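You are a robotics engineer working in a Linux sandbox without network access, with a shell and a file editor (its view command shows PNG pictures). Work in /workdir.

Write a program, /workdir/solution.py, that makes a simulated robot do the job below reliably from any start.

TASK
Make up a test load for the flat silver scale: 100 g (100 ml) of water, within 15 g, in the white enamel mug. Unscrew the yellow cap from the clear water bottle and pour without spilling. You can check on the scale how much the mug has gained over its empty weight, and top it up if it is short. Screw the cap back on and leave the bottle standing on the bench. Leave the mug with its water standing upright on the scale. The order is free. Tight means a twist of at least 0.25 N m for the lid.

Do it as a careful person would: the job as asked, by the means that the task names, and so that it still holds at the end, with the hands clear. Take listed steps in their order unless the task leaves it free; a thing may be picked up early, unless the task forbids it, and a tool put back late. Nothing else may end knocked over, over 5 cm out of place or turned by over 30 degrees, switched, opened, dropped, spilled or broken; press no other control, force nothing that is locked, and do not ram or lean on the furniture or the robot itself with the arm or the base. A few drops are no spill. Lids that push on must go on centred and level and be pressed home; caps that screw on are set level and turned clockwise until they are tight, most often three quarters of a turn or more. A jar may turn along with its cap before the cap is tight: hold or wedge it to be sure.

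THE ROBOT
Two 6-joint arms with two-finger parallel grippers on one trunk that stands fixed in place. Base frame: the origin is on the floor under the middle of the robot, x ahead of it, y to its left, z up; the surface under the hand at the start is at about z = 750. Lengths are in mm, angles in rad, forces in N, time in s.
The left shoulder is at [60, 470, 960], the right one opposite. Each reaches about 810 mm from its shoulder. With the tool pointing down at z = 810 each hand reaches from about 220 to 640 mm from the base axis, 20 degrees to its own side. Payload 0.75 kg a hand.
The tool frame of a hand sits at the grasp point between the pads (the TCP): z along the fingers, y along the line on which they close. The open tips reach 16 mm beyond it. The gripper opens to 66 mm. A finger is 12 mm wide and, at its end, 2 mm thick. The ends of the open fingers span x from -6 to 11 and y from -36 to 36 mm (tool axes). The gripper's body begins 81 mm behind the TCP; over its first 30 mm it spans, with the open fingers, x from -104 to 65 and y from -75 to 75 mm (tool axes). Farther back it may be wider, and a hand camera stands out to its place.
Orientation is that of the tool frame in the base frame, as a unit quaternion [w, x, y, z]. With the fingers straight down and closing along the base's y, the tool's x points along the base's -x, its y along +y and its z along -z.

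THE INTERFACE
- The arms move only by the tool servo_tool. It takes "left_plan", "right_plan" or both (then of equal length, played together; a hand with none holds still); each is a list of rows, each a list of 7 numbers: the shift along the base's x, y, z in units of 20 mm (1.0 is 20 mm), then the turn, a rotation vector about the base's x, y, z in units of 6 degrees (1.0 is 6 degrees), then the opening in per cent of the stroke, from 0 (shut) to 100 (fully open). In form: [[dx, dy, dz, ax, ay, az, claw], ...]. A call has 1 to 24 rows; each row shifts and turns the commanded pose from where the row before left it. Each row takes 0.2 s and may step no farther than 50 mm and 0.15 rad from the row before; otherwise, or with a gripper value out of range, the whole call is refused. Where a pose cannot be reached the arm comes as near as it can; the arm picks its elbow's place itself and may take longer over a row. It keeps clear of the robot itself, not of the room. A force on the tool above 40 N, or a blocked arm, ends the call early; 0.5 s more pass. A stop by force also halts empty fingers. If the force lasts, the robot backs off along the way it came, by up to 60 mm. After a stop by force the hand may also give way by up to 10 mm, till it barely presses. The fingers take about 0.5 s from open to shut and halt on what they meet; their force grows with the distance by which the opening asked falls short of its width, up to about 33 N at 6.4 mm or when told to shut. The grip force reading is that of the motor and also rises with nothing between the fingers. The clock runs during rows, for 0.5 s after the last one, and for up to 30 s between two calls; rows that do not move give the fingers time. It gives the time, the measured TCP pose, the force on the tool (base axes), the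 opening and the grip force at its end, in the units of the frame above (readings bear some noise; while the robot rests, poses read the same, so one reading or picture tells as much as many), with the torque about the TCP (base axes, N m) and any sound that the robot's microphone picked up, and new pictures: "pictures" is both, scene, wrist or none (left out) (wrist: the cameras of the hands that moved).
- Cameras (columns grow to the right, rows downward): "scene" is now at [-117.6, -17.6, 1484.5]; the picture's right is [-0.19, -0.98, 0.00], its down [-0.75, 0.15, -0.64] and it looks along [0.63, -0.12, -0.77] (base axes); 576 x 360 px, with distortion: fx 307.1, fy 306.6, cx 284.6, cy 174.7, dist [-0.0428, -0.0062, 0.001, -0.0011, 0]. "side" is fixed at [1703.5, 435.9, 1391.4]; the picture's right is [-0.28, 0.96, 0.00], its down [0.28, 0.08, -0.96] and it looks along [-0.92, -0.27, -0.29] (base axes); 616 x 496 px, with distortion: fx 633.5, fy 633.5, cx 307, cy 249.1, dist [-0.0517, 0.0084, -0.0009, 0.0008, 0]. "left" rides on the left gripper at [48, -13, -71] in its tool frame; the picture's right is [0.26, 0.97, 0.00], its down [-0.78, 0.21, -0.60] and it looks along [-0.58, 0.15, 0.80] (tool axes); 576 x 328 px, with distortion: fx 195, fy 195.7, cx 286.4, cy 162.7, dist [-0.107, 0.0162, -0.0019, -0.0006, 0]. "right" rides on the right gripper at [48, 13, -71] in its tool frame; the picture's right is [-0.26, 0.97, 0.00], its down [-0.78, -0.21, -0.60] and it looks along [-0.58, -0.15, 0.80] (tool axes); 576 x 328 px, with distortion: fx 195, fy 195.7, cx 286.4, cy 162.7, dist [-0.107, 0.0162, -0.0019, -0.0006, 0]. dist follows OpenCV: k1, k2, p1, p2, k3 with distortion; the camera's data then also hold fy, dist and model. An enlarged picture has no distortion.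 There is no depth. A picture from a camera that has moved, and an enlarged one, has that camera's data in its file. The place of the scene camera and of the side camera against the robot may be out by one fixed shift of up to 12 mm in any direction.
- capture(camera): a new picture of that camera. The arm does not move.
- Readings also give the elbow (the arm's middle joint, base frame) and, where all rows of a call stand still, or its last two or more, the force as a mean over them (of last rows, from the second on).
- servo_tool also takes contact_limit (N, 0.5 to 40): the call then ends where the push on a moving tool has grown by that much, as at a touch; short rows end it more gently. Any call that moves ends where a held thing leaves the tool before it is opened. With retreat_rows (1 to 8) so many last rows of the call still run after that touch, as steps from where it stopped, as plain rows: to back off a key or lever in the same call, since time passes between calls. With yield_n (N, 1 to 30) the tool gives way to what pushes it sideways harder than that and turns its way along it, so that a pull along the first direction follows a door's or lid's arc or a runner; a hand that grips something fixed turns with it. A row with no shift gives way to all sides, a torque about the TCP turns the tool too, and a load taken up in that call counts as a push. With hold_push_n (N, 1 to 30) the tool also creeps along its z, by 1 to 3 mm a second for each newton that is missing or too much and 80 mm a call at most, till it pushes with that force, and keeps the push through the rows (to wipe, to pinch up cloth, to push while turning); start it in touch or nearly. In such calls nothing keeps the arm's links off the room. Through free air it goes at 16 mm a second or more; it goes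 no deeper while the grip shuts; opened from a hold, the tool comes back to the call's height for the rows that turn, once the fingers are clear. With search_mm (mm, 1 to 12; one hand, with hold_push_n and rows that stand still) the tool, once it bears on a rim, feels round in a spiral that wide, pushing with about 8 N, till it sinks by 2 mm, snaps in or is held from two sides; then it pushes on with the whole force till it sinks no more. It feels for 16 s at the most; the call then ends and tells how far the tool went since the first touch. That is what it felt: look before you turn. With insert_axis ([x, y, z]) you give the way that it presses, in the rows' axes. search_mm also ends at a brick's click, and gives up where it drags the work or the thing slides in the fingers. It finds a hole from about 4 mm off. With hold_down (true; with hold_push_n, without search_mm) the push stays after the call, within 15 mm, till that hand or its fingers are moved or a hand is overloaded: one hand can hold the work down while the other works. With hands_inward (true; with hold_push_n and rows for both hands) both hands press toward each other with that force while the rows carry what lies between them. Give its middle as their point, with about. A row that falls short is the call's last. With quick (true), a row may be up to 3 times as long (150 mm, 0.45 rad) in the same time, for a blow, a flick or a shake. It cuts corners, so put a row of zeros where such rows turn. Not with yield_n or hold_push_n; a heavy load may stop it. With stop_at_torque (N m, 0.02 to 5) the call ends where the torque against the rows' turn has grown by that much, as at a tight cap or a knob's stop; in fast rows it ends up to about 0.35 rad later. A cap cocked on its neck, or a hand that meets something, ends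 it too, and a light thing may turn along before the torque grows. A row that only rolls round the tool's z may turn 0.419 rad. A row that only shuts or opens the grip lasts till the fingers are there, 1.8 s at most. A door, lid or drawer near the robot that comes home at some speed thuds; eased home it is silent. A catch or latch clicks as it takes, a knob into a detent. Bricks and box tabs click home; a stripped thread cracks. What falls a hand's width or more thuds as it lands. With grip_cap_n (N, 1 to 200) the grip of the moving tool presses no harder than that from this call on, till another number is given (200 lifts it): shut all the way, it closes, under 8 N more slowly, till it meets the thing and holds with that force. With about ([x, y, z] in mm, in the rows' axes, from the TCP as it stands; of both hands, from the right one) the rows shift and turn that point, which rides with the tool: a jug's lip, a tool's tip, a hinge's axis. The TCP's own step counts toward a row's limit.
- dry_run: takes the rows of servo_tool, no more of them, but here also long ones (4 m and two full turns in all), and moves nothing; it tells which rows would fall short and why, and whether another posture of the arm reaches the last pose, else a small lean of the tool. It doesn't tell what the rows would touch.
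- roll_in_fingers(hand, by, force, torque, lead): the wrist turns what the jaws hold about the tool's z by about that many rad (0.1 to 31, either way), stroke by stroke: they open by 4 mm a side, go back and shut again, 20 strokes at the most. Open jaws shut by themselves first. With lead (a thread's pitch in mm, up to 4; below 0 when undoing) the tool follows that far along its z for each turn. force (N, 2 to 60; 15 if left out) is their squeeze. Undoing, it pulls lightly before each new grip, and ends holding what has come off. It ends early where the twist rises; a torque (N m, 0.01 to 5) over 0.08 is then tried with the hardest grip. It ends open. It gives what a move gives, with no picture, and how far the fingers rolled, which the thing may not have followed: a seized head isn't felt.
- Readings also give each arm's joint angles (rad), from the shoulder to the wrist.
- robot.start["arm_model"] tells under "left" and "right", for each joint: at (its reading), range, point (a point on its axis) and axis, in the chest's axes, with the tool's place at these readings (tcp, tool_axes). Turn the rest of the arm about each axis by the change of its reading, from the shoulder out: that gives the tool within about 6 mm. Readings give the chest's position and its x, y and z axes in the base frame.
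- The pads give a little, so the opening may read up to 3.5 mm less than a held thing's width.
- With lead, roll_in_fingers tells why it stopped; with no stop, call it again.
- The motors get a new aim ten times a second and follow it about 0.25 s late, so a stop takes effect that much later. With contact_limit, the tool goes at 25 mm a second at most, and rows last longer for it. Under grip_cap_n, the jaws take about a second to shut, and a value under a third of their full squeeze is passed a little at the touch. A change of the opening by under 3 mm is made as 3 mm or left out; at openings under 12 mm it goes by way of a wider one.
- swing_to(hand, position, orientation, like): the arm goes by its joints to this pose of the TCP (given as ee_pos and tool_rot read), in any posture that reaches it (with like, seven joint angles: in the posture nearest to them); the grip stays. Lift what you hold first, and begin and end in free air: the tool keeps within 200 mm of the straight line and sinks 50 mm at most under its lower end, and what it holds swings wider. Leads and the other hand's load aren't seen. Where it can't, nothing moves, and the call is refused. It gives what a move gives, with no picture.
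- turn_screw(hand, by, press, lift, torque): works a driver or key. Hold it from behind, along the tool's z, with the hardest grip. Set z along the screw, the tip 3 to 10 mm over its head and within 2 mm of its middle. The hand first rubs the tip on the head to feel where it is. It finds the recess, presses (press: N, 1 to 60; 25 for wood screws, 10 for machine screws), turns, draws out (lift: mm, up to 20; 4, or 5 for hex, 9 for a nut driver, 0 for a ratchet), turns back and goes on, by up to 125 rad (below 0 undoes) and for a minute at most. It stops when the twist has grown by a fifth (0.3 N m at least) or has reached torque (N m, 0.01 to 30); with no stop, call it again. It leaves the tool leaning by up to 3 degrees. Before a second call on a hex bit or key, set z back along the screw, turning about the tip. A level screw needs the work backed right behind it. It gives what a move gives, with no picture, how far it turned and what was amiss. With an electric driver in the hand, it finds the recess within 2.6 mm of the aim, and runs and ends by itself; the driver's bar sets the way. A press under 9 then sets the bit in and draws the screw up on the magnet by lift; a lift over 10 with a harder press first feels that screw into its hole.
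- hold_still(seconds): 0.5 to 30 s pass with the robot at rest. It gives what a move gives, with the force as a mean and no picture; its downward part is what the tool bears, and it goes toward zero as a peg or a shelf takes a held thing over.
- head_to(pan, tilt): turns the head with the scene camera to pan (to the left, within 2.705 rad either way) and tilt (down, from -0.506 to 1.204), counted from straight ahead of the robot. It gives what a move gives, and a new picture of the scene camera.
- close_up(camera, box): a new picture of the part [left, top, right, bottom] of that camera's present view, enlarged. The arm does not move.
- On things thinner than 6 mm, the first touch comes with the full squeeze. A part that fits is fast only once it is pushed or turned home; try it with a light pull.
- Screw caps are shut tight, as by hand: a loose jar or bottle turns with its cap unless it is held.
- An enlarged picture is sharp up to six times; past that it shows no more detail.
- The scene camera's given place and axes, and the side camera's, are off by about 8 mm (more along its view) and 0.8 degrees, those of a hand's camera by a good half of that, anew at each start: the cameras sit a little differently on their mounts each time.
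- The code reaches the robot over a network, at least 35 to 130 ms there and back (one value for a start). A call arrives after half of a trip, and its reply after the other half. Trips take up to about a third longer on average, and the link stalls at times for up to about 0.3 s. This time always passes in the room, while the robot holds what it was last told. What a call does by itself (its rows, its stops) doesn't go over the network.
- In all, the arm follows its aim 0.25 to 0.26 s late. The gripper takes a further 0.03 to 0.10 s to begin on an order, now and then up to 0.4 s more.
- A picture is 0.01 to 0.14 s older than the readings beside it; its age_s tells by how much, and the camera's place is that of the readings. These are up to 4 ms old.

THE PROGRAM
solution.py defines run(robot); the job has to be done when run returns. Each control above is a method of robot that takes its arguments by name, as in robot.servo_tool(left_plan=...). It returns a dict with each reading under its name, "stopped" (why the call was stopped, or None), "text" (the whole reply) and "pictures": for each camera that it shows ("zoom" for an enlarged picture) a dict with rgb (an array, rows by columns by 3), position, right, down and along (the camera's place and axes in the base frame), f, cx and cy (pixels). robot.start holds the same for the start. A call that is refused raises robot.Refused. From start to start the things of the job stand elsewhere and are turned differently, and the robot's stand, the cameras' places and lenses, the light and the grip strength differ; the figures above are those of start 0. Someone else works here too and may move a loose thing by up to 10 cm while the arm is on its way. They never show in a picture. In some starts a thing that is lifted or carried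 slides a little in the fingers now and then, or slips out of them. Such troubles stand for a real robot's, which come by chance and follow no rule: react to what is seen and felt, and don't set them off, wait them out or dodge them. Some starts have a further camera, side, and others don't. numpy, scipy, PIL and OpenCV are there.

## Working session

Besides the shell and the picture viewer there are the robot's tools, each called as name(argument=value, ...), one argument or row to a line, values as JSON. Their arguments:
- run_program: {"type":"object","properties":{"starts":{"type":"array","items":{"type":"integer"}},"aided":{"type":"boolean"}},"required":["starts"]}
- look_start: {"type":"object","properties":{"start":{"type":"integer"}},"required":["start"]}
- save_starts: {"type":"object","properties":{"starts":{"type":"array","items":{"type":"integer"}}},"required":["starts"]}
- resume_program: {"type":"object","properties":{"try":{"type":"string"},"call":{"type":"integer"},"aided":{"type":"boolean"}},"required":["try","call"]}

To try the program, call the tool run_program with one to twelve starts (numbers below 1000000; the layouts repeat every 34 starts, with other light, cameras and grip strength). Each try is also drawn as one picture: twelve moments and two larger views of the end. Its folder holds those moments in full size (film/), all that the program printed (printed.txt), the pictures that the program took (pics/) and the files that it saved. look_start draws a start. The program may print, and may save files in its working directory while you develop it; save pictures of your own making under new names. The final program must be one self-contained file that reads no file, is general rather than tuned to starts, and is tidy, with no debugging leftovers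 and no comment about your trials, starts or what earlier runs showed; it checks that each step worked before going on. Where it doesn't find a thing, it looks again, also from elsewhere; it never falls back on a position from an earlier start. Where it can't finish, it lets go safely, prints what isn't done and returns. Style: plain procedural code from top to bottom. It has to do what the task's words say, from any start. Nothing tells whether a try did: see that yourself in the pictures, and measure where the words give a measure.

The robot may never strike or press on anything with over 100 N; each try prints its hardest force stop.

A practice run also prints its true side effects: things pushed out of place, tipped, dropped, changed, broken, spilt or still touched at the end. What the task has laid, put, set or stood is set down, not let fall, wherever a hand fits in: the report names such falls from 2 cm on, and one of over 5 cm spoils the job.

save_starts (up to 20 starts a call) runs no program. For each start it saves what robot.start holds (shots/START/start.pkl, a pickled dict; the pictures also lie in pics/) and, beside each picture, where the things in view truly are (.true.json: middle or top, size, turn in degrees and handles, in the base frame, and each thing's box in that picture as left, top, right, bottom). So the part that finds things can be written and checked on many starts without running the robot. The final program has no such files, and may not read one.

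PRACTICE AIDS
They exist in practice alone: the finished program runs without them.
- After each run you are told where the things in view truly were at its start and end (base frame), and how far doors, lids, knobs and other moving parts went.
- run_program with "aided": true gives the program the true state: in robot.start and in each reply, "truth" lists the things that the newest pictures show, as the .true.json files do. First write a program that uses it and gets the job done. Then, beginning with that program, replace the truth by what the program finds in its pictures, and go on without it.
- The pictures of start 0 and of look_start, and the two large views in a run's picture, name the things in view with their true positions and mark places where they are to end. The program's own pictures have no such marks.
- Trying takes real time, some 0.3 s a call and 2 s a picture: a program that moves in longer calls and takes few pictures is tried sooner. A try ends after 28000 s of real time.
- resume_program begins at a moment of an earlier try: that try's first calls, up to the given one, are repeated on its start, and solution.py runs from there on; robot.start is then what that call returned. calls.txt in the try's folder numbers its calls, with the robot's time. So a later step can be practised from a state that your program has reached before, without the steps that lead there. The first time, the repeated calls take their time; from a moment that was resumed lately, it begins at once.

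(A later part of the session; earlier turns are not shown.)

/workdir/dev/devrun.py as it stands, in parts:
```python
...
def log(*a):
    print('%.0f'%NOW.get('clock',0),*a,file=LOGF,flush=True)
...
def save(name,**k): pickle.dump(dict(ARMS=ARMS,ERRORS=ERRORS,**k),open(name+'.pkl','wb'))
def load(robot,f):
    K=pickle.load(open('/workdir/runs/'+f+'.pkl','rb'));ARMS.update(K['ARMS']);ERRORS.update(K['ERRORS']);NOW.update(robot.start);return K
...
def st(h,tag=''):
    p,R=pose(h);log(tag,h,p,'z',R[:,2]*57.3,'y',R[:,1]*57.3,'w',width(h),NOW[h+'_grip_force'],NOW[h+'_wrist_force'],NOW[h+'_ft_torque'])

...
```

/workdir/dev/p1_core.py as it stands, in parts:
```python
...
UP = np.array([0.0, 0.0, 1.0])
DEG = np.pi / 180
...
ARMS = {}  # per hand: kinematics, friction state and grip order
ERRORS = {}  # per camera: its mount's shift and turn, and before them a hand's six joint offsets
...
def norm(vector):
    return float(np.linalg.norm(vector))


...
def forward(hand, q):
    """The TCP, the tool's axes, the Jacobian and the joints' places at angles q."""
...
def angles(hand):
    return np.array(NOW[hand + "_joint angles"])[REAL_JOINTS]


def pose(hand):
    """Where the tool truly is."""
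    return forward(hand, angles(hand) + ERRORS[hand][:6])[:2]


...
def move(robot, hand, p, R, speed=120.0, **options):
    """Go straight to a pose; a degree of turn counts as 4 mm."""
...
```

```bash
cd /workdir/dev; cat p2_see.py devrun.py exp5.py
```

```text
# ------------------------------------------------------- finding the things

WORK_AREA = (np.array([160.0, -560.0]), np.array([800.0, 520.0]))
CAP_Z = BENCH + 210  # middle of the cap on the standing bottle
MUG_RADIUS = 43.0
MUG_HEIGHT = 78.0  # to the middle of its dark rim
PAN_Z = BENCH + 18
PAN = np.array([18.0, 0.0, 0.0])  # places on the scale, from its middle
DISPLAY = np.array([-86.0, 2.0, 0.0])
BUTTON = np.array([-86.0, -55.0, 0.0])


def circle(radius, z=0.0, count=60):
    angle = np.arange(count) * 2 * np.pi / count
    return np.c_[radius * np.cos(angle), radius * np.sin(angle), np.full(count, z)]


LEVEL = np.eye(3)[:2]
CAP_SHAPE = np.vstack([circle(13.7, 6), circle(15.1, 4.5), circle(15.1, -14)])


def warmth(rgb):
    """Under 0.1 on enamel and steel, about 0.25 on wood and 0.7 on the cap."""
    return (rgb[..., 0] - rgb[..., 2]) / (rgb[..., 0] + rgb[..., 2] + 10)


def is_yellow(rgb):
    return (warmth(rgb) > 0.47) & (rgb[..., 1] > 0.5 * rgb[..., 0])


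def mean_over(image, offsets, step):
    """For each cell of a grid, the mean of an image over these offsets from it."""
    cells = np.round(offsets[:, :2] / step).astype(int)
    reach_ = np.abs(cells).max()
    kernel = np.zeros((2 * reach_ + 1,) * 2, np.float32)
    np.add.at(kernel, tuple((cells + reach_).T), 1 / len(cells))
    return cv2.filter2D(image.astype(np.float32), -1, kernel, borderType=cv2.BORDER_CONSTANT)


def best_of(score, points):
    cell = np.unravel_index(score.argmax(), score.shape)
    return points[cell], float(score[cell])


def find_cap(views, area=WORK_AREA):
    """Where the views agree on a yellow disc at the height of the cap, and how well."""
    points = grid(area[0] - 40, area[1] + 40, 2.0, CAP_Z - 3)
    inner, outer = np.vstack([circle(4), circle(10)]), circle(34)
    score = np.zeros(points.shape[:2])
    for view in views:
        rgb = colours(view, points)
        yellow = is_yellow(rgb)
        inside = mean_over(yellow, inner, 2.0)
        clear = mean_over(rgb.max(2) > 60, inner, 2.0) > 0.9
        score += clear * (inside - mean_over(yellow, outer, 2.0) - 0.6 * (inside < 0.2))
    best = (None, 0.0)
    for _ in range(6):
        spot = at(best_of(score, points)[0], CAP_Z)
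        score[np.linalg.norm(points - spot, axis=2) < 35] = -9
        fits = [fit_yellow(view, spot, CAP_SHAPE, LEVEL) for view in views]
        fits = [(point, share - 0.5) for point, share in fits if share > 0.5 and norm(point - spot) < 12]
        strength = sum(share for _, share in fits)
        if strength > best[1]:
            best = (sum(point * share for point, share in fits) / strength, strength)
    return best


def fit_yellow(view, point, shape, free):
    """Shift a yellow shape along the free axes to its outline in a view; also gives the share that fits."""
    yellow = cv2.morphologyEx(is_yellow(view["rgb"].astype(np.float32)).astype(np.uint8), cv2.MORPH_OPEN, np.ones((3, 3)))
    ways = circle(1, count=48)[:, :2].T
    for margin in (14, 6, 3):
        outline = project(view, point + shape)
        if np.isnan(outline).any():
            return point, 0.0
        per_mm = view["focal"][0] / ((point - view["place"]) @ view["axes"][:, 2])
        limit = (outline @ ways).max(0) + margin * per_mm
        extents = np.argwhere(yellow)[:, ::-1] @ ways
        extents = extents[(extents < limit).all(1)]
        if len(extents) < 30:
            return point, 0.0
        seen = extents.max(0) + 0.5
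        used = seen < limit - 2
        if used.sum() < 12:
            continue
        fit = least_squares(lambda x: ((project(view, point + x @ free + shape) @ ways).max(0) - seen)[used] / per_mm,
                            np.zeros(len(free)), loss="cauchy", f_scale=margin / 8)
        point = point + fit.x @ free
    misses = ((project(view, point + shape) @ ways).max(0) - seen) / per_mm
    return point, float((np.abs(misses) < 1.0).mean())


def find_mug(views, z, area=WORK_AREA):
    """Where the views show the mug's dark rim at height z, and how well."""
    points = grid(area[0] - 60, area[1] + 60, 1.5, z)
    rim = circle(MUG_RADIUS - 0.5, count=180)
    score = np.zeros(points.shape[:2])
    for view in views:
        grey = np.log(colours(view, points).mean(2) + 10)
        closed = cv2.morphologyEx(grey, cv2.MORPH_CLOSE, cv2.getStructuringElement(cv2.MORPH_ELLIPSE, (9, 9)))
        line = np.clip((closed - grey) / 0.4, 0, 1) * (closed > np.log(60))
        beside = np.maximum(mean_over(line, rim * 0.8, 1.5), mean_over(line, rim * 1.2, 1.5))
        score += np.maximum(mean_over(line, rim, 1.5) - beside, 0) ** 2
    spot, strength = best_of(score, points)
    return spot, strength ** 0.5


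def fit_rim(view, point):
    """Shift the mug's rim, level, on to its dark line in a view; also gives the share that fits."""
    ways = circle(1, count=72)
    for span in (12, 6):
        radii = MUG_RADIUS + np.arange(-span, span, 0.25)
        grey = cv2.GaussianBlur(colours(view, point + ways[:, None] * radii[:, None]).mean(2), (11, 1), 3)
        clear = (np.minimum(grey[:, 0], grey[:, -1]) > 1.3 * grey.min(1)) & (grey.min(1) > 3)
        spots = (point + ways * radii[grey.argmin(1), None])[clear, :2]
        if len(spots) < 20:
            return point, 0.0
        fit = least_squares(lambda x: np.linalg.norm(spots - x[:2], axis=1) - x[2], [*point[:2], MUG_RADIUS],
                            loss="cauchy")
        point = at(fit.x, point[2])
    return point, float((np.abs(fit.fun) < 1.5).sum() / len(ways) * (abs(fit.x[2] - MUG_RADIUS) < 2.5))


def find_scale(views, area=WORK_AREA):
    """The middle of the scale's top, its yaw and how well its grey outline and dark button show."""
    points = grid(area[0] - 130, area[1] + 130, 2.0, PAN_Z)
    steps, darks, weights = np.zeros((2,) + points.shape[:2]), 0, 0
    for view in views:
        rgb = colours(view, points)
        grey = rgb.mean(2)
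        sight = view["place"] - points
        clear = cv2.morphologyEx((grey > 45).astype(np.uint8), cv2.MORPH_CLOSE, np.ones((13, 13)))
        weight = cv2.erode(clear, np.ones((7, 7))) * np.clip(sight[..., 2] / np.linalg.norm(sight, axis=2), 0, 1) ** 2
        steps += np.clip(np.gradient(cv2.GaussianBlur(warmth(rgb), (0, 0), 1.2)), -0.03, 0.03) / 0.03 * weight
        darks += np.clip(1 - grey / (mean_over(grey, circle(14), 2.0) + 1), 0, 0.4) / 0.4 * weight
        weights += weight
    steps, darks = steps / (weights + 0.15), darks / (weights + 0.15)
    along = np.linspace(-1, 1, 60)
    ends, sides = np.c_[np.full(60, 110), 70 * along, 0 * along], np.c_[95 * along, np.full(60, 85), 0 * along]
    best = (None, 0.0, -1.0)
    for yaw in np.arange(-30, 31, 2) * DEG:
        R = turn(UP * yaw)
        score = mean_over(darks, (BUTTON + circle(5)) @ R.T, 2.0)
        for edge, normal in ((ends, R[:2, 0]), (sides, R[:2, 1])):
            across = np.tensordot(normal, steps, 1)
            score += mean_over(across, edge @ R.T, 2.0) - mean_over(across, -edge @ R.T, 2.0)
        spot, strength = best_of(score, points)
        if strength > best[2]:
            best = (spot, yaw, strength)
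    return best


import pickle, time
np.set_printoptions(precision=1,suppress=True,linewidth=200)
LOGF=open('log.txt','a')
def log(*a):
    print('%.0f'%NOW.get('clock',0),*a,file=LOGF,flush=True)
def truth(name):
    for t in NOW.get('truth',[]):
        if t['name']==name: return t
STATIONS=[(330,300,1030,-10,-10,0),(420,250,1020,-45,-25,0),(480,120,1030,-40,5,-60),(340,40,1020,-57,-5,-110),(400,60,1020,-50,0,70),(450,110,1030,-75,25,0),(250,300,1140,-45,-20,0)]
def dev_cal(robot):
    set_up_arms(robot.start)
    park(robot,'right');park(robot,'left')
    views=survey(robot,STATIONS)
    t=time.time();ok=calibrate(views);views=renewed(views)
    log('cal',ok,time.time()-t,NOW['cal'],[ERRORS[h]*([57.3]*6+[1]*3+[57.3]*3) for h in HANDS])
    pickle.dump(dict(ARMS=ARMS,ERRORS=ERRORS,views=views,truth=robot.start.get('truth')),open('cal.pkl','wb'))
    return views

def save(name,**k): pickle.dump(dict(ARMS=ARMS,ERRORS=ERRORS,**k),open(name+'.pkl','wb'))
def load(robot,f):
    K=pickle.load(open('/workdir/runs/'+f+'.pkl','rb'));ARMS.update(K['ARMS']);ERRORS.update(K['ERRORS']);NOW.update(robot.start);return K
def tr(robot,*names,cam='scene'):
    T={t['name']:t for t in robot.capture(camera=cam).get('truth',[])}
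    log('TRUTH',*[(n,{k:v for k,v in T[n].items() if k not in('name','size','foot_top_z','handles','box')}) for n in names if n in T])
def st(h,tag=''):
    p,R=pose(h);log(tag,h,p,'z',R[:,2]*57.3,'y',R[:,1]*57.3,'w',width(h),NOW[h+'_grip_force'],NOW[h+'_wrist_force'],NOW[h+'_ft_torque'])

def TT(robot,cam='scene',names=('water bottle','lid')):
    T={t['name']:t for t in robot.capture(camera=cam).get('truth',[])}
    log('  truth',*[(n[-3:],T[n]['centre'],T[n]['yaw'],T[n]['tilt']) for n in names if n in T])
def run(robot):
    K=load(robot,'007_start0/s2');cap=K['cap'];scale=K['scale'];b=bearing('right',cap)
    grip(robot,'right',50);reach(robot,'right',cap+UP*40,tool(b))
    swing(robot,'right',angles('right')+[0,0,0,0,0,160*DEG],speed=300)
    cap,s=fit_yellow(look_close(robot,'right',cap,35),cap,CAP_SHAPE,LEVEL);log(cap,s)
    R=pose('right')[1];c=NOW['clock']
    reach(robot,'right',cap+UP*4,tool(b,0,162*DEG),speed=50,within=1.0);st('right','at cap %.1f'%(NOW['clock']-c))
    grip(robot,'right',0);st('right','gripped');TT(robot,'right')
    p=pose('right')[0]
    for a0,a1 in ((0,130),(130,260),(260,285),(285,324)):
        A=np.linspace(a0,a1,int((a1-a0)/7)+1)[1:]
        follow(robot,'right',trace('right',[(p+UP*np.interp(a,[0,280,324],[0,2.4,12]),tool(b,0,(162-a)*DEG)) for a in A],angles('right')))
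        st('right',a1);TT(robot,'right')
    move(robot,'right',p+UP*50,tool(b,0,-162*DEG),speed=40);TT(robot,'right');look_close(robot,'right',cap,45)
    swing(robot,'right',angles('right')+[0,0,0,0,0,162*DEG],speed=300);TT(robot,'right');look_close(robot,'right',cap,45);look(robot,'left')
    pl,Rl=pose('left');mouth=Rl.T@(cap+UP*3-pl);log('mouth',mouth)
    disp=scale+DISPLAY;sp=disp+[-40,-190,200]
    reach(robot,'right',np.array([300,-250,1060.]),tool(.8),within=20)
    reach(robot,'left',pl+UP*70,Rl,speed=60,within=5);st('left','lifted');TT(robot)
    mug=at(scale+PAN,PAN_Z+80);yaw=bearing('left',mug)
    for _ in range(3): yaw=bearing('left',mug+heading(yaw+90*DEG)*120)
    d=heading(yaw-90*DEG)
    def ppose(t):
        R=tool(yaw,90*DEG,t*DEG);lip=mouth+np.array([0,-11,0])
        return mug-d*np.interp(t,[0,45,90],[90,18,15])+UP*np.interp(t,[0,45,60,90],[200,100,65,35])-R@lip,R
    reach(robot,'left',*ppose(0),speed=100,within=8);st('left','over');TT(robot)
    reach(robot,'right',sp,tool(78*DEG,40*DEG),within=15);look(robot,'right');look_close(robot,'right',disp,45)
    follow(robot,'left',trace('left',[ppose(t) for t in 50*eased(20)],angles('left')));reach(robot,'left',*ppose(50));st('left','50');TT(robot);look(robot,'left');look(robot,'right')
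    save('s4',cap=cap,scale=scale,mouth=mouth,pl=pl,Rl=Rl)
    for t in range(53,81,3):
        move(robot,'left',*ppose(t),speed=60);look_close(robot,'right',disp,45);log(t,angles('left')[5]/DEG,pose('left')[0]-ppose(t)[0],[l for l in NOW['text'].split('\n') if 'sound' in l])
        if t>70: act(robot.hold_still,seconds=2);look_close(robot,'right',disp,45)
    TT(robot,'side');look(robot,'left');look(robot,'right');log([t for t in robot.capture(camera='side')['truth'] if t['name'] in ('water bottle','enamel mug')])
```

```bash
cd /workdir; cat runs/011_start0/log.txt | tail -40; tail -30 runs/011_start0/calls.txt | cut -c1-260; cd dev; cat pics.py; python3 pics.py 011_start0 | tail -20
```

```text
155 [ 401.3 -171.7  960. ] 1.0
163 at cap 7.6 right [ 401.2 -172.   964. ] z [ -0.1  -0.  -57.3] y [ 49.4 -29.   -0. ] w 50.3 0.1 [0.0, 0.1, -7.2] [-0.06, 0.1, 0.02]
164 gripped right [ 401.2 -172.   964.9] z [  0.    0.  -57.3] y [ 49.4 -29.   -0. ] w 30.0 33.1 [4.7, 4.8, 0.5] [-0.33, 0.39, 0.01]
164   truth ('tle', [396.0, -177.0, 857.0], -66.0, 0) ('lid', [397.0, -177.0, 960.0], -66.0, 1)
168 130 right [ 400.9 -172.4  970.1] z [ -2.7  -0.5 -57.2] y [-8.9 56.6 -0.1] w 30.0 33.2 [-16.3, -13.2, -17.0] [0.5, -0.4, -0.05]
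168   truth ('tle', [393.0, -179.0, 860.0], -66.0, 1) ('lid', [395.0, -179.0, 964.0], 62.0, 1)
173 260 right [ 402.2 -172.   970. ] z [ -2.1  -0.5 -57.3] y [-37.  -43.7   1.8] w 30.0 32.9 [-19.1, -13.5, -16.5] [0.53, -0.68, -0.09]
173   truth ('tle', [394.0, -178.0, 858.0], -66.0, 2) ('lid', [398.0, -178.0, 965.0], -168.0, 2)
175 285 right [ 403.8 -170.5  968.5] z [ -0.6  -0.  -57.3] y [-14.9 -55.3   0.2] w 30.0 33.5 [1.8, 2.3, -5.3] [0.07, -0.2, 0.0]
175   truth ('tle', [397.0, -177.0, 857.0], -66.0, 2) ('lid', [400.0, -177.0, 964.0], -143.0, 1)
176 324 right [ 401.7 -170.6  977.7] z [ -1.1   0.5 -57.3] y [ 22.6 -52.7  -0.9] w 30.0 33.2 [-3.9, -3.3, -9.6] [0.34, -0.32, -0.04]
176   truth ('tle', [396.0, -177.0, 857.0], -66.0, 1) ('lid', [398.0, -176.0, 973.0], -105.0, 2)
178   truth ('tle', [396.0, -177.0, 857.0], -66.0, 1) ('lid', [400.0, -176.0, 1012.0], -105.0, 1)
185   truth ('tle', [395.0, -177.0, 857.0], -66.0, 1) ('lid', [396.0, -177.0, 1027.0], 94.0, 2)
185 mouth [-115.4   -2.6   -1.8]
109 155.2 s servo_tool
110 155.3 s close_up
111 157.2 s servo_tool
112 158.0 s servo_tool
113 158.8 s servo_tool
114 159.6 s servo_tool
115 160.4 s servo_tool
116 161.2 s servo_tool
117 162.0 s servo_tool
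118 162.8 s servo_tool
119 164.0 s servo_tool
120 164.1 s capture
121 168.3 s servo_tool
122 168.4 s capture
123 172.9 s servo_tool
124 173.0 s capture
125 174.8 s servo_tool
126 174.9 s capture
127 176.5 s servo_tool
128 176.6 s capture
129 178.2 s servo_tool
130 178.3 s capture
131 178.4 s close_up
132 183.8 s servo_tool
133 184.9 s servo_tool
134 184.9 s capture
135 185.0 s close_up
136 185.2 s capture
137 187.0 s servo_tool
138 188.6 s servo_tool
import sys,glob
from common import *
run=sys.argv[1];fs=sorted(glob.glob(f'/workdir/runs/{run}/pics/*.png'))
if len(sys.argv)==2: print(' '.join(f.split('/')[-1][:-4] for f in fs)); sys.exit()
ims=[]
for a in sys.argv[2:]:
    f=fs[int(a)] if a[0]=='-' else [f for f in fs if f.split('/')[-1].startswith(a.zfill(3))][0]
    im=cv2.imread(f)[:,:,::-1].copy();k=min(1,340/im.shape[0]);im=cv2.resize(im,None,fx=k,fy=k,interpolation=cv2.INTER_AREA);cv2.putText(im,f.split('/')[-1][:-4],(5,15),0,.5,(255,0,0),1);ims.append(im)
sheet(ims,3 if len(ims)!=4 else 2)
131_zoom 142_right 144_right 147_right 149_right 151_right 153_right 154_zoom 158_right 159_zoom 160_left
```

```bash
cd /workdir/dev; python3 pics.py 011_start0 131 153 154 158 159 160
```

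```text
(no output)
```

View /workdir/dev/sheet.png

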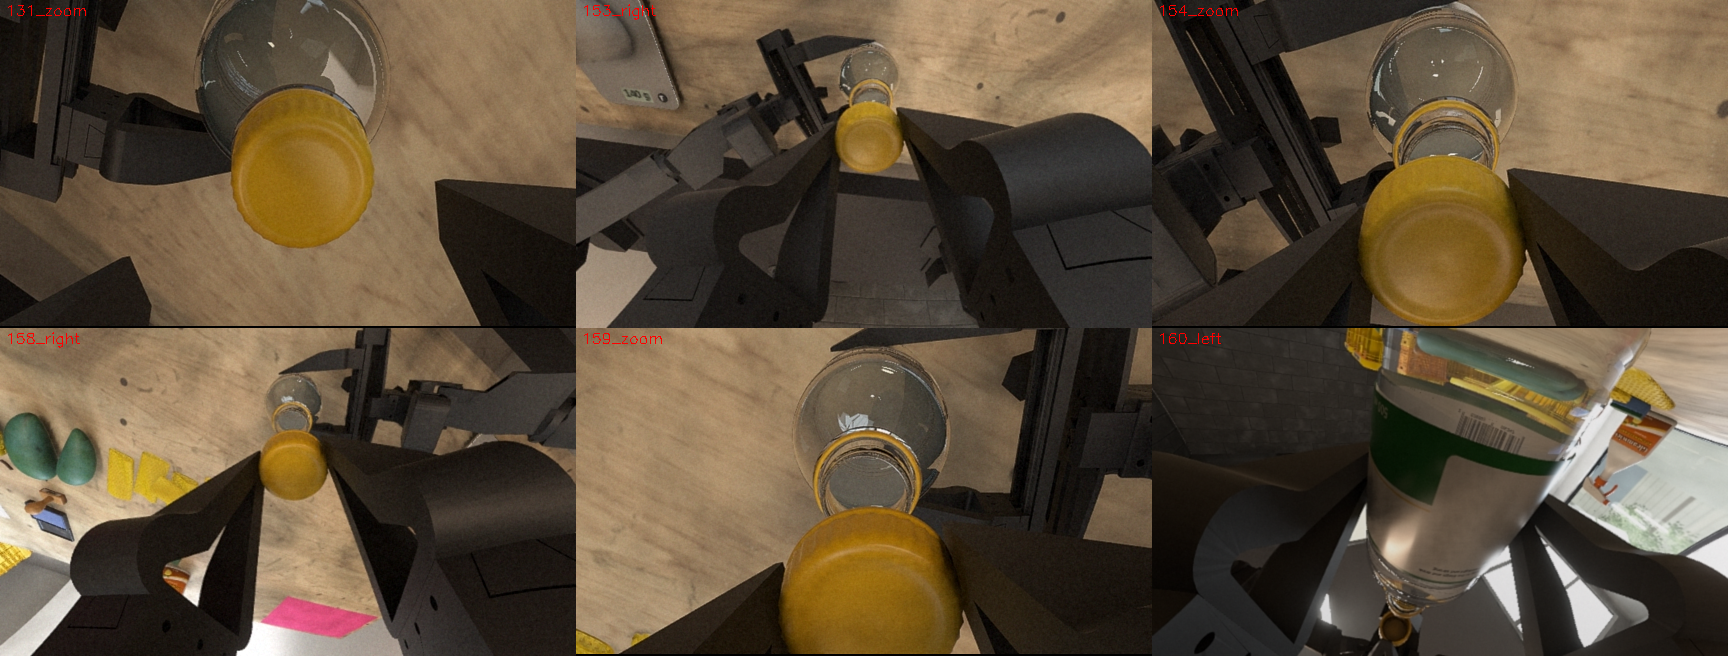

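```bash
cd /workdir; tail -12 runs/011_start0/printed.txt | cut -c1-600; ls runs/011_start0; cat dev/exp2.py; cat dev/common.py
```

```text
Traceback (most recent call last):
  File "solution.py", line 587, in run
    reach(robot,'left',pl+UP*70,Rl,speed=60,within=5);st('left','lifted');TT(robot)
    ~~~~~^^^^^^^^^^^^^^^^^^^^^^^^^^^^^^^^^^^^^^^^^^^^
  File "solution.py", line 203, in reach
    raise Stuck("the %s arm was stopped: %s" % (hand, stopped))
<run_path>.Stuck: the left arm was stopped: stopped in row 6 (left hand): the force on the tool passed its limit at 40 N (the readings are from after the stop); the commanded pose is now the measured one
calls.txt
film
film.png
log.txt
pics
printed.txt
solution.py
def run(robot):
    views=dev_cal(robot)
    cap,s=find_cap(views);log('cap',cap,s)
    mug,s=find_mug(views,BENCH+MUG_HEIGHT);log('mug',mug,s)
    scale,yaw,s=find_scale(views);log('scale',scale,yaw,s)
    # mug
    b=bearing('left',mug);R=tool(b);off=-R[:,1]*41
    grip(robot,'left',50)
    reach(robot,'left',mug+off+UP*70,R)
    mug,s=fit_rim(look_close(robot,'left',mug,75),mug);log(mug,s)
    reach(robot,'left',mug+off-UP*14,R,speed=60,within=2);st('left','at mug')
    grip(robot,'left',0);st('left','gripped');look(robot,'left')
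    reach(robot,'left',mug+off+UP*36,R,speed=60);st('left','lifted');tr(robot,'enamel mug');look(robot,'left')
    pan=scale+PAN;R2=tool(bearing('left',pan));tgt=at(pan,PAN_Z+MUG_HEIGHT-14)-R2[:,1]*41
    reach(robot,'left',tgt+UP*30,R2);tr(robot,'enamel mug')
    move(robot,'left',tgt-UP*2,R2,speed=40);st('left','set');tr(robot,'enamel mug')
    grip(robot,'left',50);reach(robot,'left',tgt+UP*90,R2,within=10);tr(robot,'enamel mug')
    look_close(robot,'left',scale+DISPLAY,50)
    # cap
    Rr=tool(bearing('right',cap))
    reach(robot,'right',cap+UP*50,Rr,within=2)
    cap,s=fit_yellow(look_close(robot,'right',cap,35),cap,CAP_SHAPE,LEVEL);log(cap,s)
    reach(robot,'right',cap+UP*12,Rr,speed=50,within=1.5);st('right','at cap');look(robot,'right')
    # left to side
    b=bearing('left',cap);Rl=tool(b,90*DEG);g=at(cap,BENCH+98)+heading(b)*4
    pre=g-heading(b)*100
    grip(robot,'left',66)
    q0=np.array([-b,0,1.2,0,-0.6,0]);q=inverse('left',pre+UP*130,Rl,q0);log('q',q/DEG,angles('left')/DEG)
    save('s1',cap=cap,scale=scale)
    swing(robot,'left',q);st('left','swung');log(angles('left')/DEG)
    reach(robot,'left',pre,Rl,within=1.5);st('left','pre');log(pre);v=look(robot,'left')
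    z=look_close(robot,'left',cap,35);log('left sees cap',fit_yellow(z,cap,CAP_SHAPE,np.eye(3)))
    reach(robot,'left',g-heading(b)*50,Rl,within=1.0,speed=50);st('left','near');look(robot,'left')
    move(robot,'left',g,Rl,speed=30);st('left','in');log(g);look(robot,'left');tr(robot,'water bottle','lid')
    log(fit_yellow(look_close(robot,'right',cap,35),cap,CAP_SHAPE,LEVEL))
    grip(robot,'left',0);st('left','gripped');tr(robot,'water bottle','lid')
    cap,s=fit_yellow(look_close(robot,'right',cap,35),cap,CAP_SHAPE,LEVEL);log(cap,s)
    reach(robot,'right',cap+UP*9,Rr,speed=50,within=1.0);st('right','at cap')
    grip(robot,'right',0);st('right','gripped');tr(robot,'water bottle','lid',cam='side');look(robot,'right')
    save('s2',cap=cap,scale=scale)
import pickle,json,glob,numpy as np,cv2
from scipy.spatial.transform import Rotation as Ro
np.set_printoptions(precision=1,suppress=True,linewidth=200)
def load(i):
    s=pickle.load(open(f'/workdir/shots/{i}/start.pkl','rb'));T={}
    for f in glob.glob(f'/workdir/shots/{i}/pics/*.true.json'):
        for t in json.load(open(f))['things']: T[t['name']]=t
    return s,dict(bottle=np.array(T['lid']['centre']),mug=np.array(T['enamel mug']['centre']),pan=np.array(T['fruit scale pan']['top']),yaw=T['enamel mug']['yaw'])
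def loadpic(f):
    p=json.load(open(f.replace('.png','.json')))
    p={k:(np.array(v,float) if isinstance(v,list) else v) for k,v in p.items()}
    p['rgb']=cv2.imread(f)[:,:,::-1].copy();return p
def proj(p,X):
    d=np.asarray(X,float)-p['position'];z=d@p['along'];z=np.where(z>1,z,np.nan)
    x=d@p['right']/z;y=d@p['down']/z;r=x*x+y*y
    k=p.get('dist',np.zeros(5));g=1+k[0]*r+k[1]*r*r
    g=np.where(r<(5 if k[1]>0 else 2.2),g,np.nan)
    return np.stack([p['f']*(x*g+2*k[2]*x*y+k[3]*(r+2*x*x))+p['cx'],p.get('fy',p['f'])*(y*g+k[2]*(r+2*y*y)+2*k[3]*x*y)+p['cy']],-1)
def ortho(p,z,x0,x1,y0,y1,st):
    X,Y=np.meshgrid(np.arange(x1,x0,-st),np.arange(y1,y0,-st),indexing='ij')
    uv=np.nan_to_num(proj(p,np.stack([X,Y,X*0+z],-1)),nan=-9).astype(np.float32)
    return cv2.remap(p['rgb'],uv,None,cv2.INTER_LINEAR)
def sheet(ims,n,f='/workdir/dev/sheet.png'):
    H=max(i.shape[0] for i in ims);W=max(i.shape[1] for i in ims)
    ims=[np.pad(i if i.ndim==3 else np.dstack([i]*3),((0,H-i.shape[0]),(0,W-i.shape[1]),(0,0))) for i in ims]
    while len(ims)%n: ims.append(ims[0]*0)
    cv2.imwrite(f,np.vstack([np.hstack(ims[k:k+n]) for k in range(0,len(ims),n)])[:,:,::-1])
```

```bash
cd /workdir/dev; cat > exp6.py <<'EOF'
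def TT(robot,cam='scene',names=('water bottle','lid')):
    T={t['name']:t for t in robot.capture(camera=cam).get('truth',[])}
    log('  truth',*[(n[-3:],{k:v for k,v in T[n].items() if k not in('name','size','foot_top_z','handles','box')}) for n in names if n in T])
def run(robot):
    K=load(robot,'007_start0/s2');cap=K['cap'];scale=K['scale']
    ARMS['right']['grip']=0
    pl,Rl=pose('left');log(angles('left')/DEG,ARMS['left']['lag']*1000);st('left','start')
    way=Rl[:,2]
    def go(p,R=Rl,speed=60):
        s=move(robot,'left',p,R,speed=speed);st('left',str(s)[:20]);log('   want',p,angles('left')/DEG,ARMS['left']['lag']*1000)
        if s: ARMS['left']['lag']=np.zeros(6)
    for k in range(1,6): go(pl+UP*8*k,speed=30)
    TT(robot)
    for k in range(1,5): go(pl+UP*40-way*25*k)
    for k in range(1,4): go(pl+UP*(40+20*k)-way*100)
    for k in range(1,3): go(pl+UP*(100-20*k)-way*100)
    for k in range(1,3): go(pl+UP*60-way*(100-20*k))
    for k in range(1,3): go(pl+UP*60-way*(60+50*k))
    for k in range(1,4): go(pl+UP*(60+30*k)-way*160)
    TT(robot)
    save('s3',cap=cap,scale=scale,pl=pl,Rl=Rl)
EOF
cat p1_core.py p2_see.py devrun.py exp6.py > ../solution.py
```

```text
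(no output)
```

resume_program(
  try="011_start0",
  call=137,
  aided=true,
)

```text
start 0: the program ran to its end; ended at 215 s after 23 calls; force stops 4, the hardest at 40 N; side effects: bottle is still touched; bottle/cap is still touched; picture: runs/012_start0/film.png
truly, at the start (base frame, mm): water bottle middle [396.0, -175.0, 856.0], turned -65.0 degrees; enamel mug middle [335.0, -19.0, 790.0], turned 63.0 degrees; fruit scale pan top [401.0, 250.0, 768.0], turned -90.0 degrees; lid middle [396.0, -175.0, 960.0], turned -65.0 degrees; fruit scale tare button middle [297.0, 195.0, 769.0], slid to -0.0 (shut 0.0, open 2.0); fruit scale middle [383.0, 250.0, 759.0], turned -90.0 degrees
truly, at the end (base frame, mm): water bottle middle [324.0, -33.0, 1006.0], turned -66.0 degrees; enamel mug middle [399.0, 260.0, 808.0], turned 96.0 degrees; fruit scale pan top [401.0, 250.0, 768.0], turned -90.0 degrees; lid middle [295.0, -253.0, 1050.0], turned 97.0 degrees; fruit scale tare button middle [297.0, 195.0, 769.0], slid to -0.0 (shut 0.0, open 2.0); fruit scale middle [383.0, 250.0, 759.0], turned -90.0 degrees
truly, parts that move: fruit scale tare button slides from 0 (shut) to 2 (open) mm: -0 at the start, -0 to -0 on the way, -0 at the end
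```

```bash
cd /workdir; cat runs/012_start0/log.txt | cut -c1-220
```

```text
187 [ 63.5  64.3  65.2  -0.9 -41.6  -2.8] [ 2.5 11.8 -3.6  5.   3.8 -1.5]
187 start left [ 404.4 -172.5  847.6] z [ 27.3 -50.4   0.2] y [50.4 27.3 -0.1] w 57.4 32.9 [-0.7, 1.1, 3.7] [0.05, -0.04, 0.06]
188 None left [ 402.8 -171.6  847.4] z [ 26.9 -50.6  -0.5] y [50.6 26.9  0.2] w 57.4 33.3 [8.9, -18.5, -12.2] [-0.6, -0.36, 0.04]
188    want [ 404.4 -172.5  855.6] [ 63.4  63.7  66.   -1.7 -41.2  -2.5] [  1.5 -16.    2.9   2.    3.   -0.5]
189 None left [ 402.8 -169.8  847.5] z [ 27.2 -50.4  -1.5] y [50.4 27.2 -0.2] w 57.4 33.3 [8.1, -18.9, -17.2] [-0.44, -0.23, 0.03]
189    want [ 404.4 -172.5  863.6] [ 63.5  62.9  66.9  -1.  -40.3  -2.7] [  1.5 -16.   -2.4   2.   -2.4  -0.5]
191 None left [ 402.6 -169.4  848.6] z [ 27.2 -50.4  -2.3] y [50.4 27.2 -0.2] w 57.4 32.9 [8.7, -20.3, -23.9] [-0.55, -0.25, 0.02]
191    want [ 404.4 -172.5  871.6] [ 63.5  62.3  67.4  -1.  -39.3  -2.7] [  1.5 -16.   -1.4   2.   -3.   -0.5]
193 stopped in row 6 (le left [ 403.9 -168.9  848.1] z [ 27.6 -50.2  -2.5] y [50.2 27.6 -0.4] w 57.4 33.1 [-1.5, 1.6, -0.3] [-0.33, -0.14, 0.01]
193    want [ 404.4 -172.5  879.6] [ 63.5  62.3  67.3  -0.3 -39.   -3. ] [  1.5 -16.    5.   -2.   -3.    0.5]
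195 stopped in row 7 (le left [ 402.6 -168.7  847.9] z [ 27.3 -50.3  -3.1] y [50.4 27.3 -0.1] w 57.4 33.7 [-2.1, 4.4, -0.3] [-0.4, -0.24, -0.05]
195    want [ 404.4 -172.5  887.6] [ 63.5  61.9  67.7  -0.8 -38.4  -2.9] [  0.  -16.    5.   -2.   -3.    0.5]
195   truth ('tle', {'centre': [394.0, -173.0, 857.0], 'yaw': -66.0, 'tilt': 3}) ('lid', {'centre': [295.0, -253.0, 1050.0], 'yaw': 97.0, 'tilt': 0})
197 stopped in row 4 (le left [ 390.9 -148.4  847.8] z [ 27.1 -50.4  -3.2] y [50.5 27.1  0.2] w 57.0 32.2 [-5.0, 9.9, 2.2] [-0.24, -0.16, 0.07]
197    want [ 392.5 -150.5  887.5] [ 63.5  58.1  76.4  -1.2 -43.2  -2.9] [  0.3 -16.    5.    2.   -3.    0.5]
199 stopped in row 4 (le left [ 378.5 -125.2  846.5] z [ 27.1 -50.4  -3.9] y [50.5 27.1 -0.3] w 57.0 32.7 [-1.7, 3.5, -0.4] [-0.19, -0.15, -0.01]
199    want [ 380.6 -128.5  887.4] [ 63.5  54.3  85.   -1.2 -47.4  -2.4] [  0.6 -16.    5.    2.   -3.   -0.5]
200 None left [ 368.5 -105.2  866.8] z [ 27.5 -50.2  -2. ] y [50.3 27.5 -0.4] w 57.0 33.3 [9.4, -16.8, -17.9] [0.44, 0.19, -0.02]
200    want [ 368.7 -106.5  887.4] [ 63.6  49.5  92.6  -0.5 -52.   -2.7] [ -1.1 -16.    5.   -2.   -3.   -0.5]
201 None left [355.9 -86.8 889.5] z [ 27.1 -50.5   0.2] y [50.5 27.1  0. ] w 57.0 32.7 [8.1, -16.2, -16.7] [0.41, 0.23, 0.06]
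201    want [356.8 -84.5 887.3] [ 63.7  44.7  99.5  -1.  -56.3  -2.8] [ -1.5 -13.    5.   -1.4  -3.    0.5]
202 None left [356.9 -85.3 912.1] z [ 27.  -50.5   0.9] y [50.5 27.1  0.1] w 57.0 32.6 [5.8, -15.0, -19.1] [-0.42, -0.15, 0.06]
202    want [356.8 -84.5 907.3] [ 63.5  41.6 100.5  -1.3 -54.9  -2.7] [ -0.2 -11.4   5.    2.    3.   -0. ]
203 None left [359.  -85.1 928.6] z [ 27.4 -50.3   0.1] y [50.3 27.4 -0.2] w 57.0 32.6 [8.5, -15.5, -18.3] [-0.37, -0.19, -0.07]
203    want [356.8 -84.5 927.3] [ 63.4  38.9 100.8  -0.8 -51.7  -2.7] [  1.5 -15.1   5.    0.2  -3.   -0.5]
204 None left [357.5 -84.8 948.2] z [ 27.5 -50.3   0.2] y [50.3 27.5 -0.2] w 57.0 32.5 [8.5, -15.2, -16.2] [-0.38, -0.22, -0.05]
204    want [356.8 -84.5 947.3] [ 63.6  36.1 101.3  -0.5 -49.5  -2.9] [  0.8 -15.1   5.   -2.   -0.6   0.5]
205 None left [355.5 -84.8 938.6] z [ 27.  -50.5   1. ] y [50.5 27.   0. ] w 57.0 33.0 [-3.1, 5.0, 3.4] [0.47, 0.2, -0.02]
205    want [356.8 -84.5 927.3] [ 63.6  37.7 101.4  -1.2 -52.   -2.7] [ 0.  16.  -5.   2.  -3.  -0.5]
207 None left [355.5 -82.  904.4] z [ 27.1 -50.5   0. ] y [50.5 27.1 -0.1] w 57.0 32.5 [-6.0, 12.3, 5.3] [0.46, 0.15, -0.06]
207    want [356.8 -84.5 907.3] [ 63.5  41.9 101.3  -1.2 -55.1  -2.6] [ 1.3 15.6 -5.   2.   3.  -0.5]
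208 None left [ 366.3 -101.1  907.6] z [ 27.5 -50.3   0.2] y [50.3 27.5 -0.2] w 57.4 32.2 [-6.5, 15.6, 3.4] [-0.36, -0.17, -0.06]
208    want [ 366.3 -102.1  907.4] [ 63.6  44.1  95.4  -0.5 -51.7  -2.9] [ 0.2 16.  -5.  -2.   3.   0.5]
209 None left [ 376.2 -120.2  906.2] z [ 27.2 -50.4   0.3] y [50.4 27.2  0. ] w 57.0 33.0 [-8.3, 17.2, 3.6] [-0.42, -0.19, 0.03]
209    want [ 375.9 -119.7  907.4] [ 63.5  47.1  89.1  -1.1 -48.4  -2.8] [ 0.9 10.9 -1.1  0.9  3.   0.5]
210 None left [351.5 -79.  898.6] z [ 27.  -50.5  -0.7] y [50.5 27.  -0. ] w 57.0 33.2 [6.2, -16.8, -16.3] [0.4, 0.18, -0.03]
210    want [352.1 -75.7 907.3] [ 63.7  41.9 102.4  -1.1 -55.5  -2.7] [ -1.5 -16.    5.    2.   -3.    0.1]
212 None left [328.6 -32.4 912.1] z [ 27.4 -50.3   0.4] y [50.3 27.4 -0. ] w 57.0 33.2 [6.2, -13.7, -17.3] [0.48, 0.22, 0.02]
212    want [328.3 -31.8 907.1] [ 63.7  35.  115.7  -0.6 -63.   -2.9] [-1.5 -4.9  5.  -2.  -3.   0.5]
213 None left [328.6 -32.4 944. ] z [ 27.4 -50.3   1.1] y [50.3 27.4 -0.1] w 57.0 32.2 [5.7, -11.1, -18.3] [-0.38, -0.15, 0.11]
213    want [328.3 -31.8 937.1] [ 63.7  30.2 116.3  -0.6 -59.6  -2.9] [-1.5 -7.5  5.  -2.   3.   0.5]
214 None left [328.5 -32.5 971.8] z [ 27.4 -50.3   0.9] y [50.3 27.4 -0.4] w 57.0 33.2 [4.6, -12.0, -15.9] [-0.37, -0.19, 0.06]
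214    want [328.3 -31.8 967.1] [ 63.7  25.7 116.4  -0.6 -55.   -2.7] [ -1.5 -12.1   5.   -2.    3.   -0.5]
215 None left [329.8 -32.7 998.3] z [ 27.3 -50.4   0.1] y [50.4 27.3 -0.3] w 57.0 32.5 [0.0, -0.4, -17.2] [-0.39, -0.16, 0.07]
215    want [328.3 -31.8 997.1] [ 63.5  21.5 115.8  -1.  -49.3  -2.6] [  0.8 -15.5   2.    1.   -3.   -0.5]
215   truth ('tle', {'centre': [324.0, -33.0, 1006.0], 'yaw': -66.0, 'tilt': 4}) ('lid', {'centre': [295.0, -253.0, 1050.0], 'yaw': 97.0, 'tilt': 0})
```

```bash
cd /workdir/dev; cat > t10.py <<'EOF'
import re,pickle,numpy as np
exec(open('p1_core.py').read())
np.set_printoptions(precision=2,suppress=True,linewidth=200)
K=pickle.load(open('/workdir/runs/007_start0/s2.pkl','rb'));ARMS.update(K['ARMS']);ERRORS.update(K['ERRORS'])
print(ARMS['left']['range']/DEG,ARMS['left']['points'],ARMS['left']['axes'],ARMS['left']['at']/DEG,ERRORS['left'][:6]/DEG)
L=open('/workdir/runs/012_start0/log.txt').read().split('\n')
for a,b in zip(L,L[1:]):
    if 'want' in b:
        g=re.findall(r'\[([^\]]*)\]',a);F=np.array(eval('['+g[3]+']'));T=np.array(eval('['+g[4]+']'))
        q=np.array(re.findall(r'\[([^\]]*)\]',b)[1].split(),float)*DEG
        p,R,J,_=forward('left',q);J=J.copy();J[:3]/=1000
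        print(a[:12],q/DEG,J.T@np.r_[F,T],round(norm(F)))
EOF
python3 t10.py
```

```text
[[-175.  175.]
 [-104.   70.]
 [   2.  178.]
 [-175.  175.]
 [-105.  126.]
 [-175.  175.]] [[  60.1  470.   911.8]
 [  60.1  470.   959.9]
 [ 139.4  326.8 1218.3]
 [ 234.9  154.3 1251.8]
 [ 282.7   68.1 1268.6]
 [ 282.1   69.2 1163.8]] [[ 0.    0.   -1.  ]
 [ 0.87  0.48  0.  ]
 [ 0.87  0.48  0.  ]
 [-0.48  0.86 -0.17]
 [ 0.87  0.48  0.  ]
 [ 0.01 -0.01  1.  ]] [ 61.02  21.13  59.23  -0.03 100.32  60.92] [-1.59  0.05 -0.45  1.41  2.39  2.49]
188 None lef [ 63.4  63.7  66.   -1.7 -41.2  -2.5] [ 0.11  5.97  0.73 -0.04  1.85 -0.07] 24
189 None lef [ 63.5  62.9  66.9  -1.  -40.3  -2.7] [ 0.78  9.78  3.   -0.14  2.98 -0.02] 27
191 None lef [ 63.5  62.3  67.4  -1.  -39.3  -2.7] [ 0.85 14.36  5.44 -0.14  4.14  0.02] 33
193 stopped  [ 63.5  62.3  67.3  -0.3 -39.   -3. ] [ 0.45  0.08  0.18 -0.06 -0.29  0.02] 2
195 stopped  [ 63.5  61.9  67.7  -0.8 -38.4  -2.9] [-0.    0.27  0.62 -0.06 -0.39 -0.04] 5
197 stopped  [ 63.5  58.1  76.4  -1.2 -43.2  -2.9] [ 0.   -0.64  1.18 -0.   -0.68 -0.04] 11
199 stopped  [ 63.5  54.3  85.   -1.2 -47.4  -2.4] [-0.    0.45  0.83 -0.04 -0.13 -0.05] 4
200 None lef [ 63.6  49.5  92.6  -0.5 -52.   -2.7] [-0.63 10.45  2.8   0.12  4.05 -0.02] 26
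201 None lef [ 63.7  44.7  99.5  -1.  -56.3  -2.8] [-0.17  9.8   2.46  0.09  3.94  0.03] 25
202 None lef [ 63.5  41.6 100.5  -1.3 -54.9  -2.7] [ 0.82 10.87  3.26 -0.16  3.52  0.04] 25
203 None lef [ 63.4  38.9 100.8  -0.8 -51.7  -2.7] [-0.38 10.63  2.87  0.05  3.36 -0.01] 25
204 None lef [ 63.6  36.1 101.3  -0.5 -49.5  -2.9] [-0.51  9.63  2.38  0.08  2.93 -0.03] 24
205 None lef [ 63.6  37.7 101.4  -1.2 -52.   -2.7] [ 0.39 -1.53  0.43 -0.13 -0.23 -0.02] 7
207 None lef [ 63.5  41.9 101.3  -1.2 -55.1  -2.6] [ 0.03 -2.15  1.66 -0.1  -0.67 -0.06] 15
208 None lef [ 63.6  44.1  95.4  -0.5 -51.7  -2.9] [-0.64 -1.81  1.98  0.12 -1.21  0.01] 17
209 None lef [ 63.5  47.1  89.1  -1.1 -48.4  -2.8] [-0.14 -1.95  2.06  0.04 -1.33  0.01] 19
210 None lef [ 63.7  41.9 102.4  -1.1 -55.5  -2.7] [ 1.14  9.54  2.29 -0.33  3.77 -0.01] 24
212 None lef [ 63.7  35.  115.7  -0.6 -63.   -2.9] [ 0.24  9.71  2.71 -0.07  4.1  -0.01] 23
213 None lef [ 63.7  30.2 116.3  -0.6 -59.6  -2.9] [-0.24  9.86  3.29  0.14  3.38  0.02] 22
214 None lef [ 63.7  25.7 116.4  -0.6 -55.   -2.7] [ 0.59  8.84  2.79 -0.15  2.89 -0.01] 20
215 None lef [ 63.5  21.5 115.8  -1.  -49.3  -2.6] [0.03 9.37 6.44 0.02 3.02 0.02] 17
```

```bash
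cd /workdir/dev; cat > t11.py <<'EOF'
from common import *
L=np.array([60,470.]);R=np.array([60,-470.])
d=lambda a,b:int(np.linalg.norm(a[:2]-b[:2]))
rows=[]
for i in range(34):
    s,T=load(i);y=np.radians(T['yaw'])
    rows.append(T)
    print(i,'bottle',T['bottle'][:2],'R',d(T['bottle'],R),'L',d(T['bottle'],L),'| mug',T['mug'][:2],'yaw',T['yaw'],'L',d(T['mug'],L),'R',d(T['mug'],R),'b',d(T['mug'],T['bottle']),'| pan',T['pan'][:2],'L',d(T['pan'],L),'R',d(T['pan'],R),'side' in s['pictures'])
pickle.dump(rows,open('layouts.pkl','wb'))
EOF
python3 t11.py
```

```text
0 bottle [ 396. -175.] R 447 L 727 | mug [335. -19.] yaw 63.0 L 561 R 528 b 167 | pan [401. 250.] L 405 R 796 True
1 bottle [ 447. -164.] R 493 L 742 | mug [349.  49.] yaw -10.0 L 510 R 594 b 234 | pan [448. 205.] L 469 R 778 True
2 bottle [ 528. -153.] R 565 L 779 | mug [584.  47.] yaw 62.0 L 673 R 736 b 207 | pan [498. 264.] L 484 R 854 True
3 bottle [ 683. -209.] R 675 L 921 | mug [483.  44.] yaw -173.0 L 600 R 665 b 322 | pan [592. 200.] L 596 R 855 True
4 bottle [ 475. -374.] R 425 L 940 | mug [ 284. -148.] yaw 168.0 L 657 R 392 b 295 | pan [398.  69.] L 524 R 636 True
5 bottle [ 580. -240.] R 568 L 880 | mug [449.   8.] yaw -12.0 L 603 R 616 b 280 | pan [498. 198.] L 515 R 798 True
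6 bottle [490. -76.] R 583 L 694 | mug [603.  60.] yaw -153.0 L 680 R 758 b 176 | pan [570. 250.] L 555 R 882 True
7 bottle [ 288. -176.] R 372 L 685 | mug [305.  22.] yaw -112.0 L 510 R 549 b 198 | pan [356. 250.] L 368 R 778 True
8 bottle [ 493. -256.] R 482 L 845 | mug [534.  77.] yaw -153.0 L 615 R 723 b 335 | pan [448. 256.] L 443 R 823 True
9 bottle [ 426. -367.] R 380 L 913 | mug [ 563. -111.] yaw 152.0 L 768 R 617 b 290 | pan [448. 103.] L 534 R 692 True
10 bottle [ 599. -255.] R 580 L 903 | mug [ 615. -132.] yaw 121.0 L 818 R 649 b 124 | pan [498.  88.] L 581 R 709 False
11 bottle [ 333. -173.] R 403 L 698 | mug [594. -63.] yaw 114.0 L 754 R 671 b 283 | pan [497. 200.] L 513 R 799 True
12 bottle [ 384. -381.] R 336 L 910 | mug [360. -95.] yaw -98.0 L 639 R 480 b 287 | pan [448. 125.] L 519 R 710 True
13 bottle [ 299. -267.] R 313 L 774 | mug [400.  47.] yaw 60.0 L 542 R 618 b 329 | pan [330. 250.] L 348 R 768 True
14 bottle [ 340. -447.] R 280 L 958 | mug [292. -97.] yaw 143.0 L 612 R 439 b 353 | pan [398.  71.] L 522 R 637 True
15 bottle [318. -37.] R 504 L 568 | mug [495.  41.] yaw 12.0 L 610 R 671 b 193 | pan [396. 250.] L 401 R 794 True
16 bottle [ 352. -324.] R 326 L 845 | mug [ 507. -154.] yaw -164.0 L 767 R 547 b 230 | pan [448.  56.] L 567 R 653 True
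17 bottle [ 453. -209.] R 471 L 784 | mug [599. -68.] yaw -29.0 L 761 R 672 b 202 | pan [531. 200.] L 542 R 818 True
18 bottle [ 369. -135.] R 455 L 679 | mug [299.  97.] yaw -56.0 L 443 R 615 b 242 | pan [346. 300.] L 332 R 821 True
19 bottle [ 482. -305.] R 453 L 882 | mug [ 396. -101.] yaw -22.0 L 662 R 499 b 221 | pan [448. 147.] L 504 R 728 True
20 bottle [ 494. -164.] R 531 L 768 | mug [575.  75.] yaw -57.0 L 649 R 749 b 252 | pan [576. 250.] L 560 R 885 True
21 bottle [ 424. -319.] R 394 L 868 | mug [ 572. -100.] yaw 148.0 L 766 R 631 b 264 | pan [448.  86.] L 545 R 677 True
22 bottle [511. -20.] R 637 L 665 | mug [559. 126.] yaw -40.0 L 606 R 777 b 153 | pan [577. 300.] L 544 R 927 True
23 bottle [ 315. -101.] R 448 L 625 | mug [580.  30.] yaw 148.0 L 681 R 721 b 295 | pan [448. 253.] L 444 R 820 True
24 bottle [ 229. -135.] R 375 L 628 | mug [395.  15.] yaw 175.0 L 565 R 589 b 223 | pan [350. 200.] L 396 R 730 True
25 bottle [ 403. -213.] R 428 L 764 | mug [412.  50.] yaw -111.0 L 548 R 627 b 263 | pan [398. 229.] L 415 R 776 True
26 bottle [ 357. -118.] R 460 L 658 | mug [571. 199.] yaw -99.0 L 578 R 841 b 382 | pan [448. 372.] L 400 R 927 True
27 bottle [ 455. -187.] R 485 L 766 | mug [596. 162.] yaw -100.0 L 618 R 828 b 376 | pan [498. 329.] L 460 R 911 True
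28 bottle [ 408. -147.] R 474 L 708 | mug [499. -13.] yaw -54.0 L 652 R 633 b 161 | pan [448. 173.] L 488 R 750 True
29 bottle [ 469. -177.] R 503 L 765 | mug [430.  -1.] yaw 146.0 L 598 R 597 b 180 | pan [455. 200.] L 478 R 777 True
30 bottle [ 507. -166.] R 540 L 777 | mug [561.   2.] yaw -18.0 L 685 R 688 b 176 | pan [448. 244.] L 449 R 812 True
31 bottle [ 239. -126.] R 387 L 622 | mug [419.  46.] yaw -104.0 L 555 R 628 b 248 | pan [365. 300.] L 349 R 828 True
32 bottle [481. -84.] R 571 L 695 | mug [365.  70.] yaw -65.0 L 503 R 620 b 192 | pan [448. 329.] L 412 R 888 True
33 bottle [ 351. -221.] R 382 L 749 | mug [336.  11.] yaw 145.0 L 535 R 554 b 232 | pan [440. 250.] L 439 R 814 True
```

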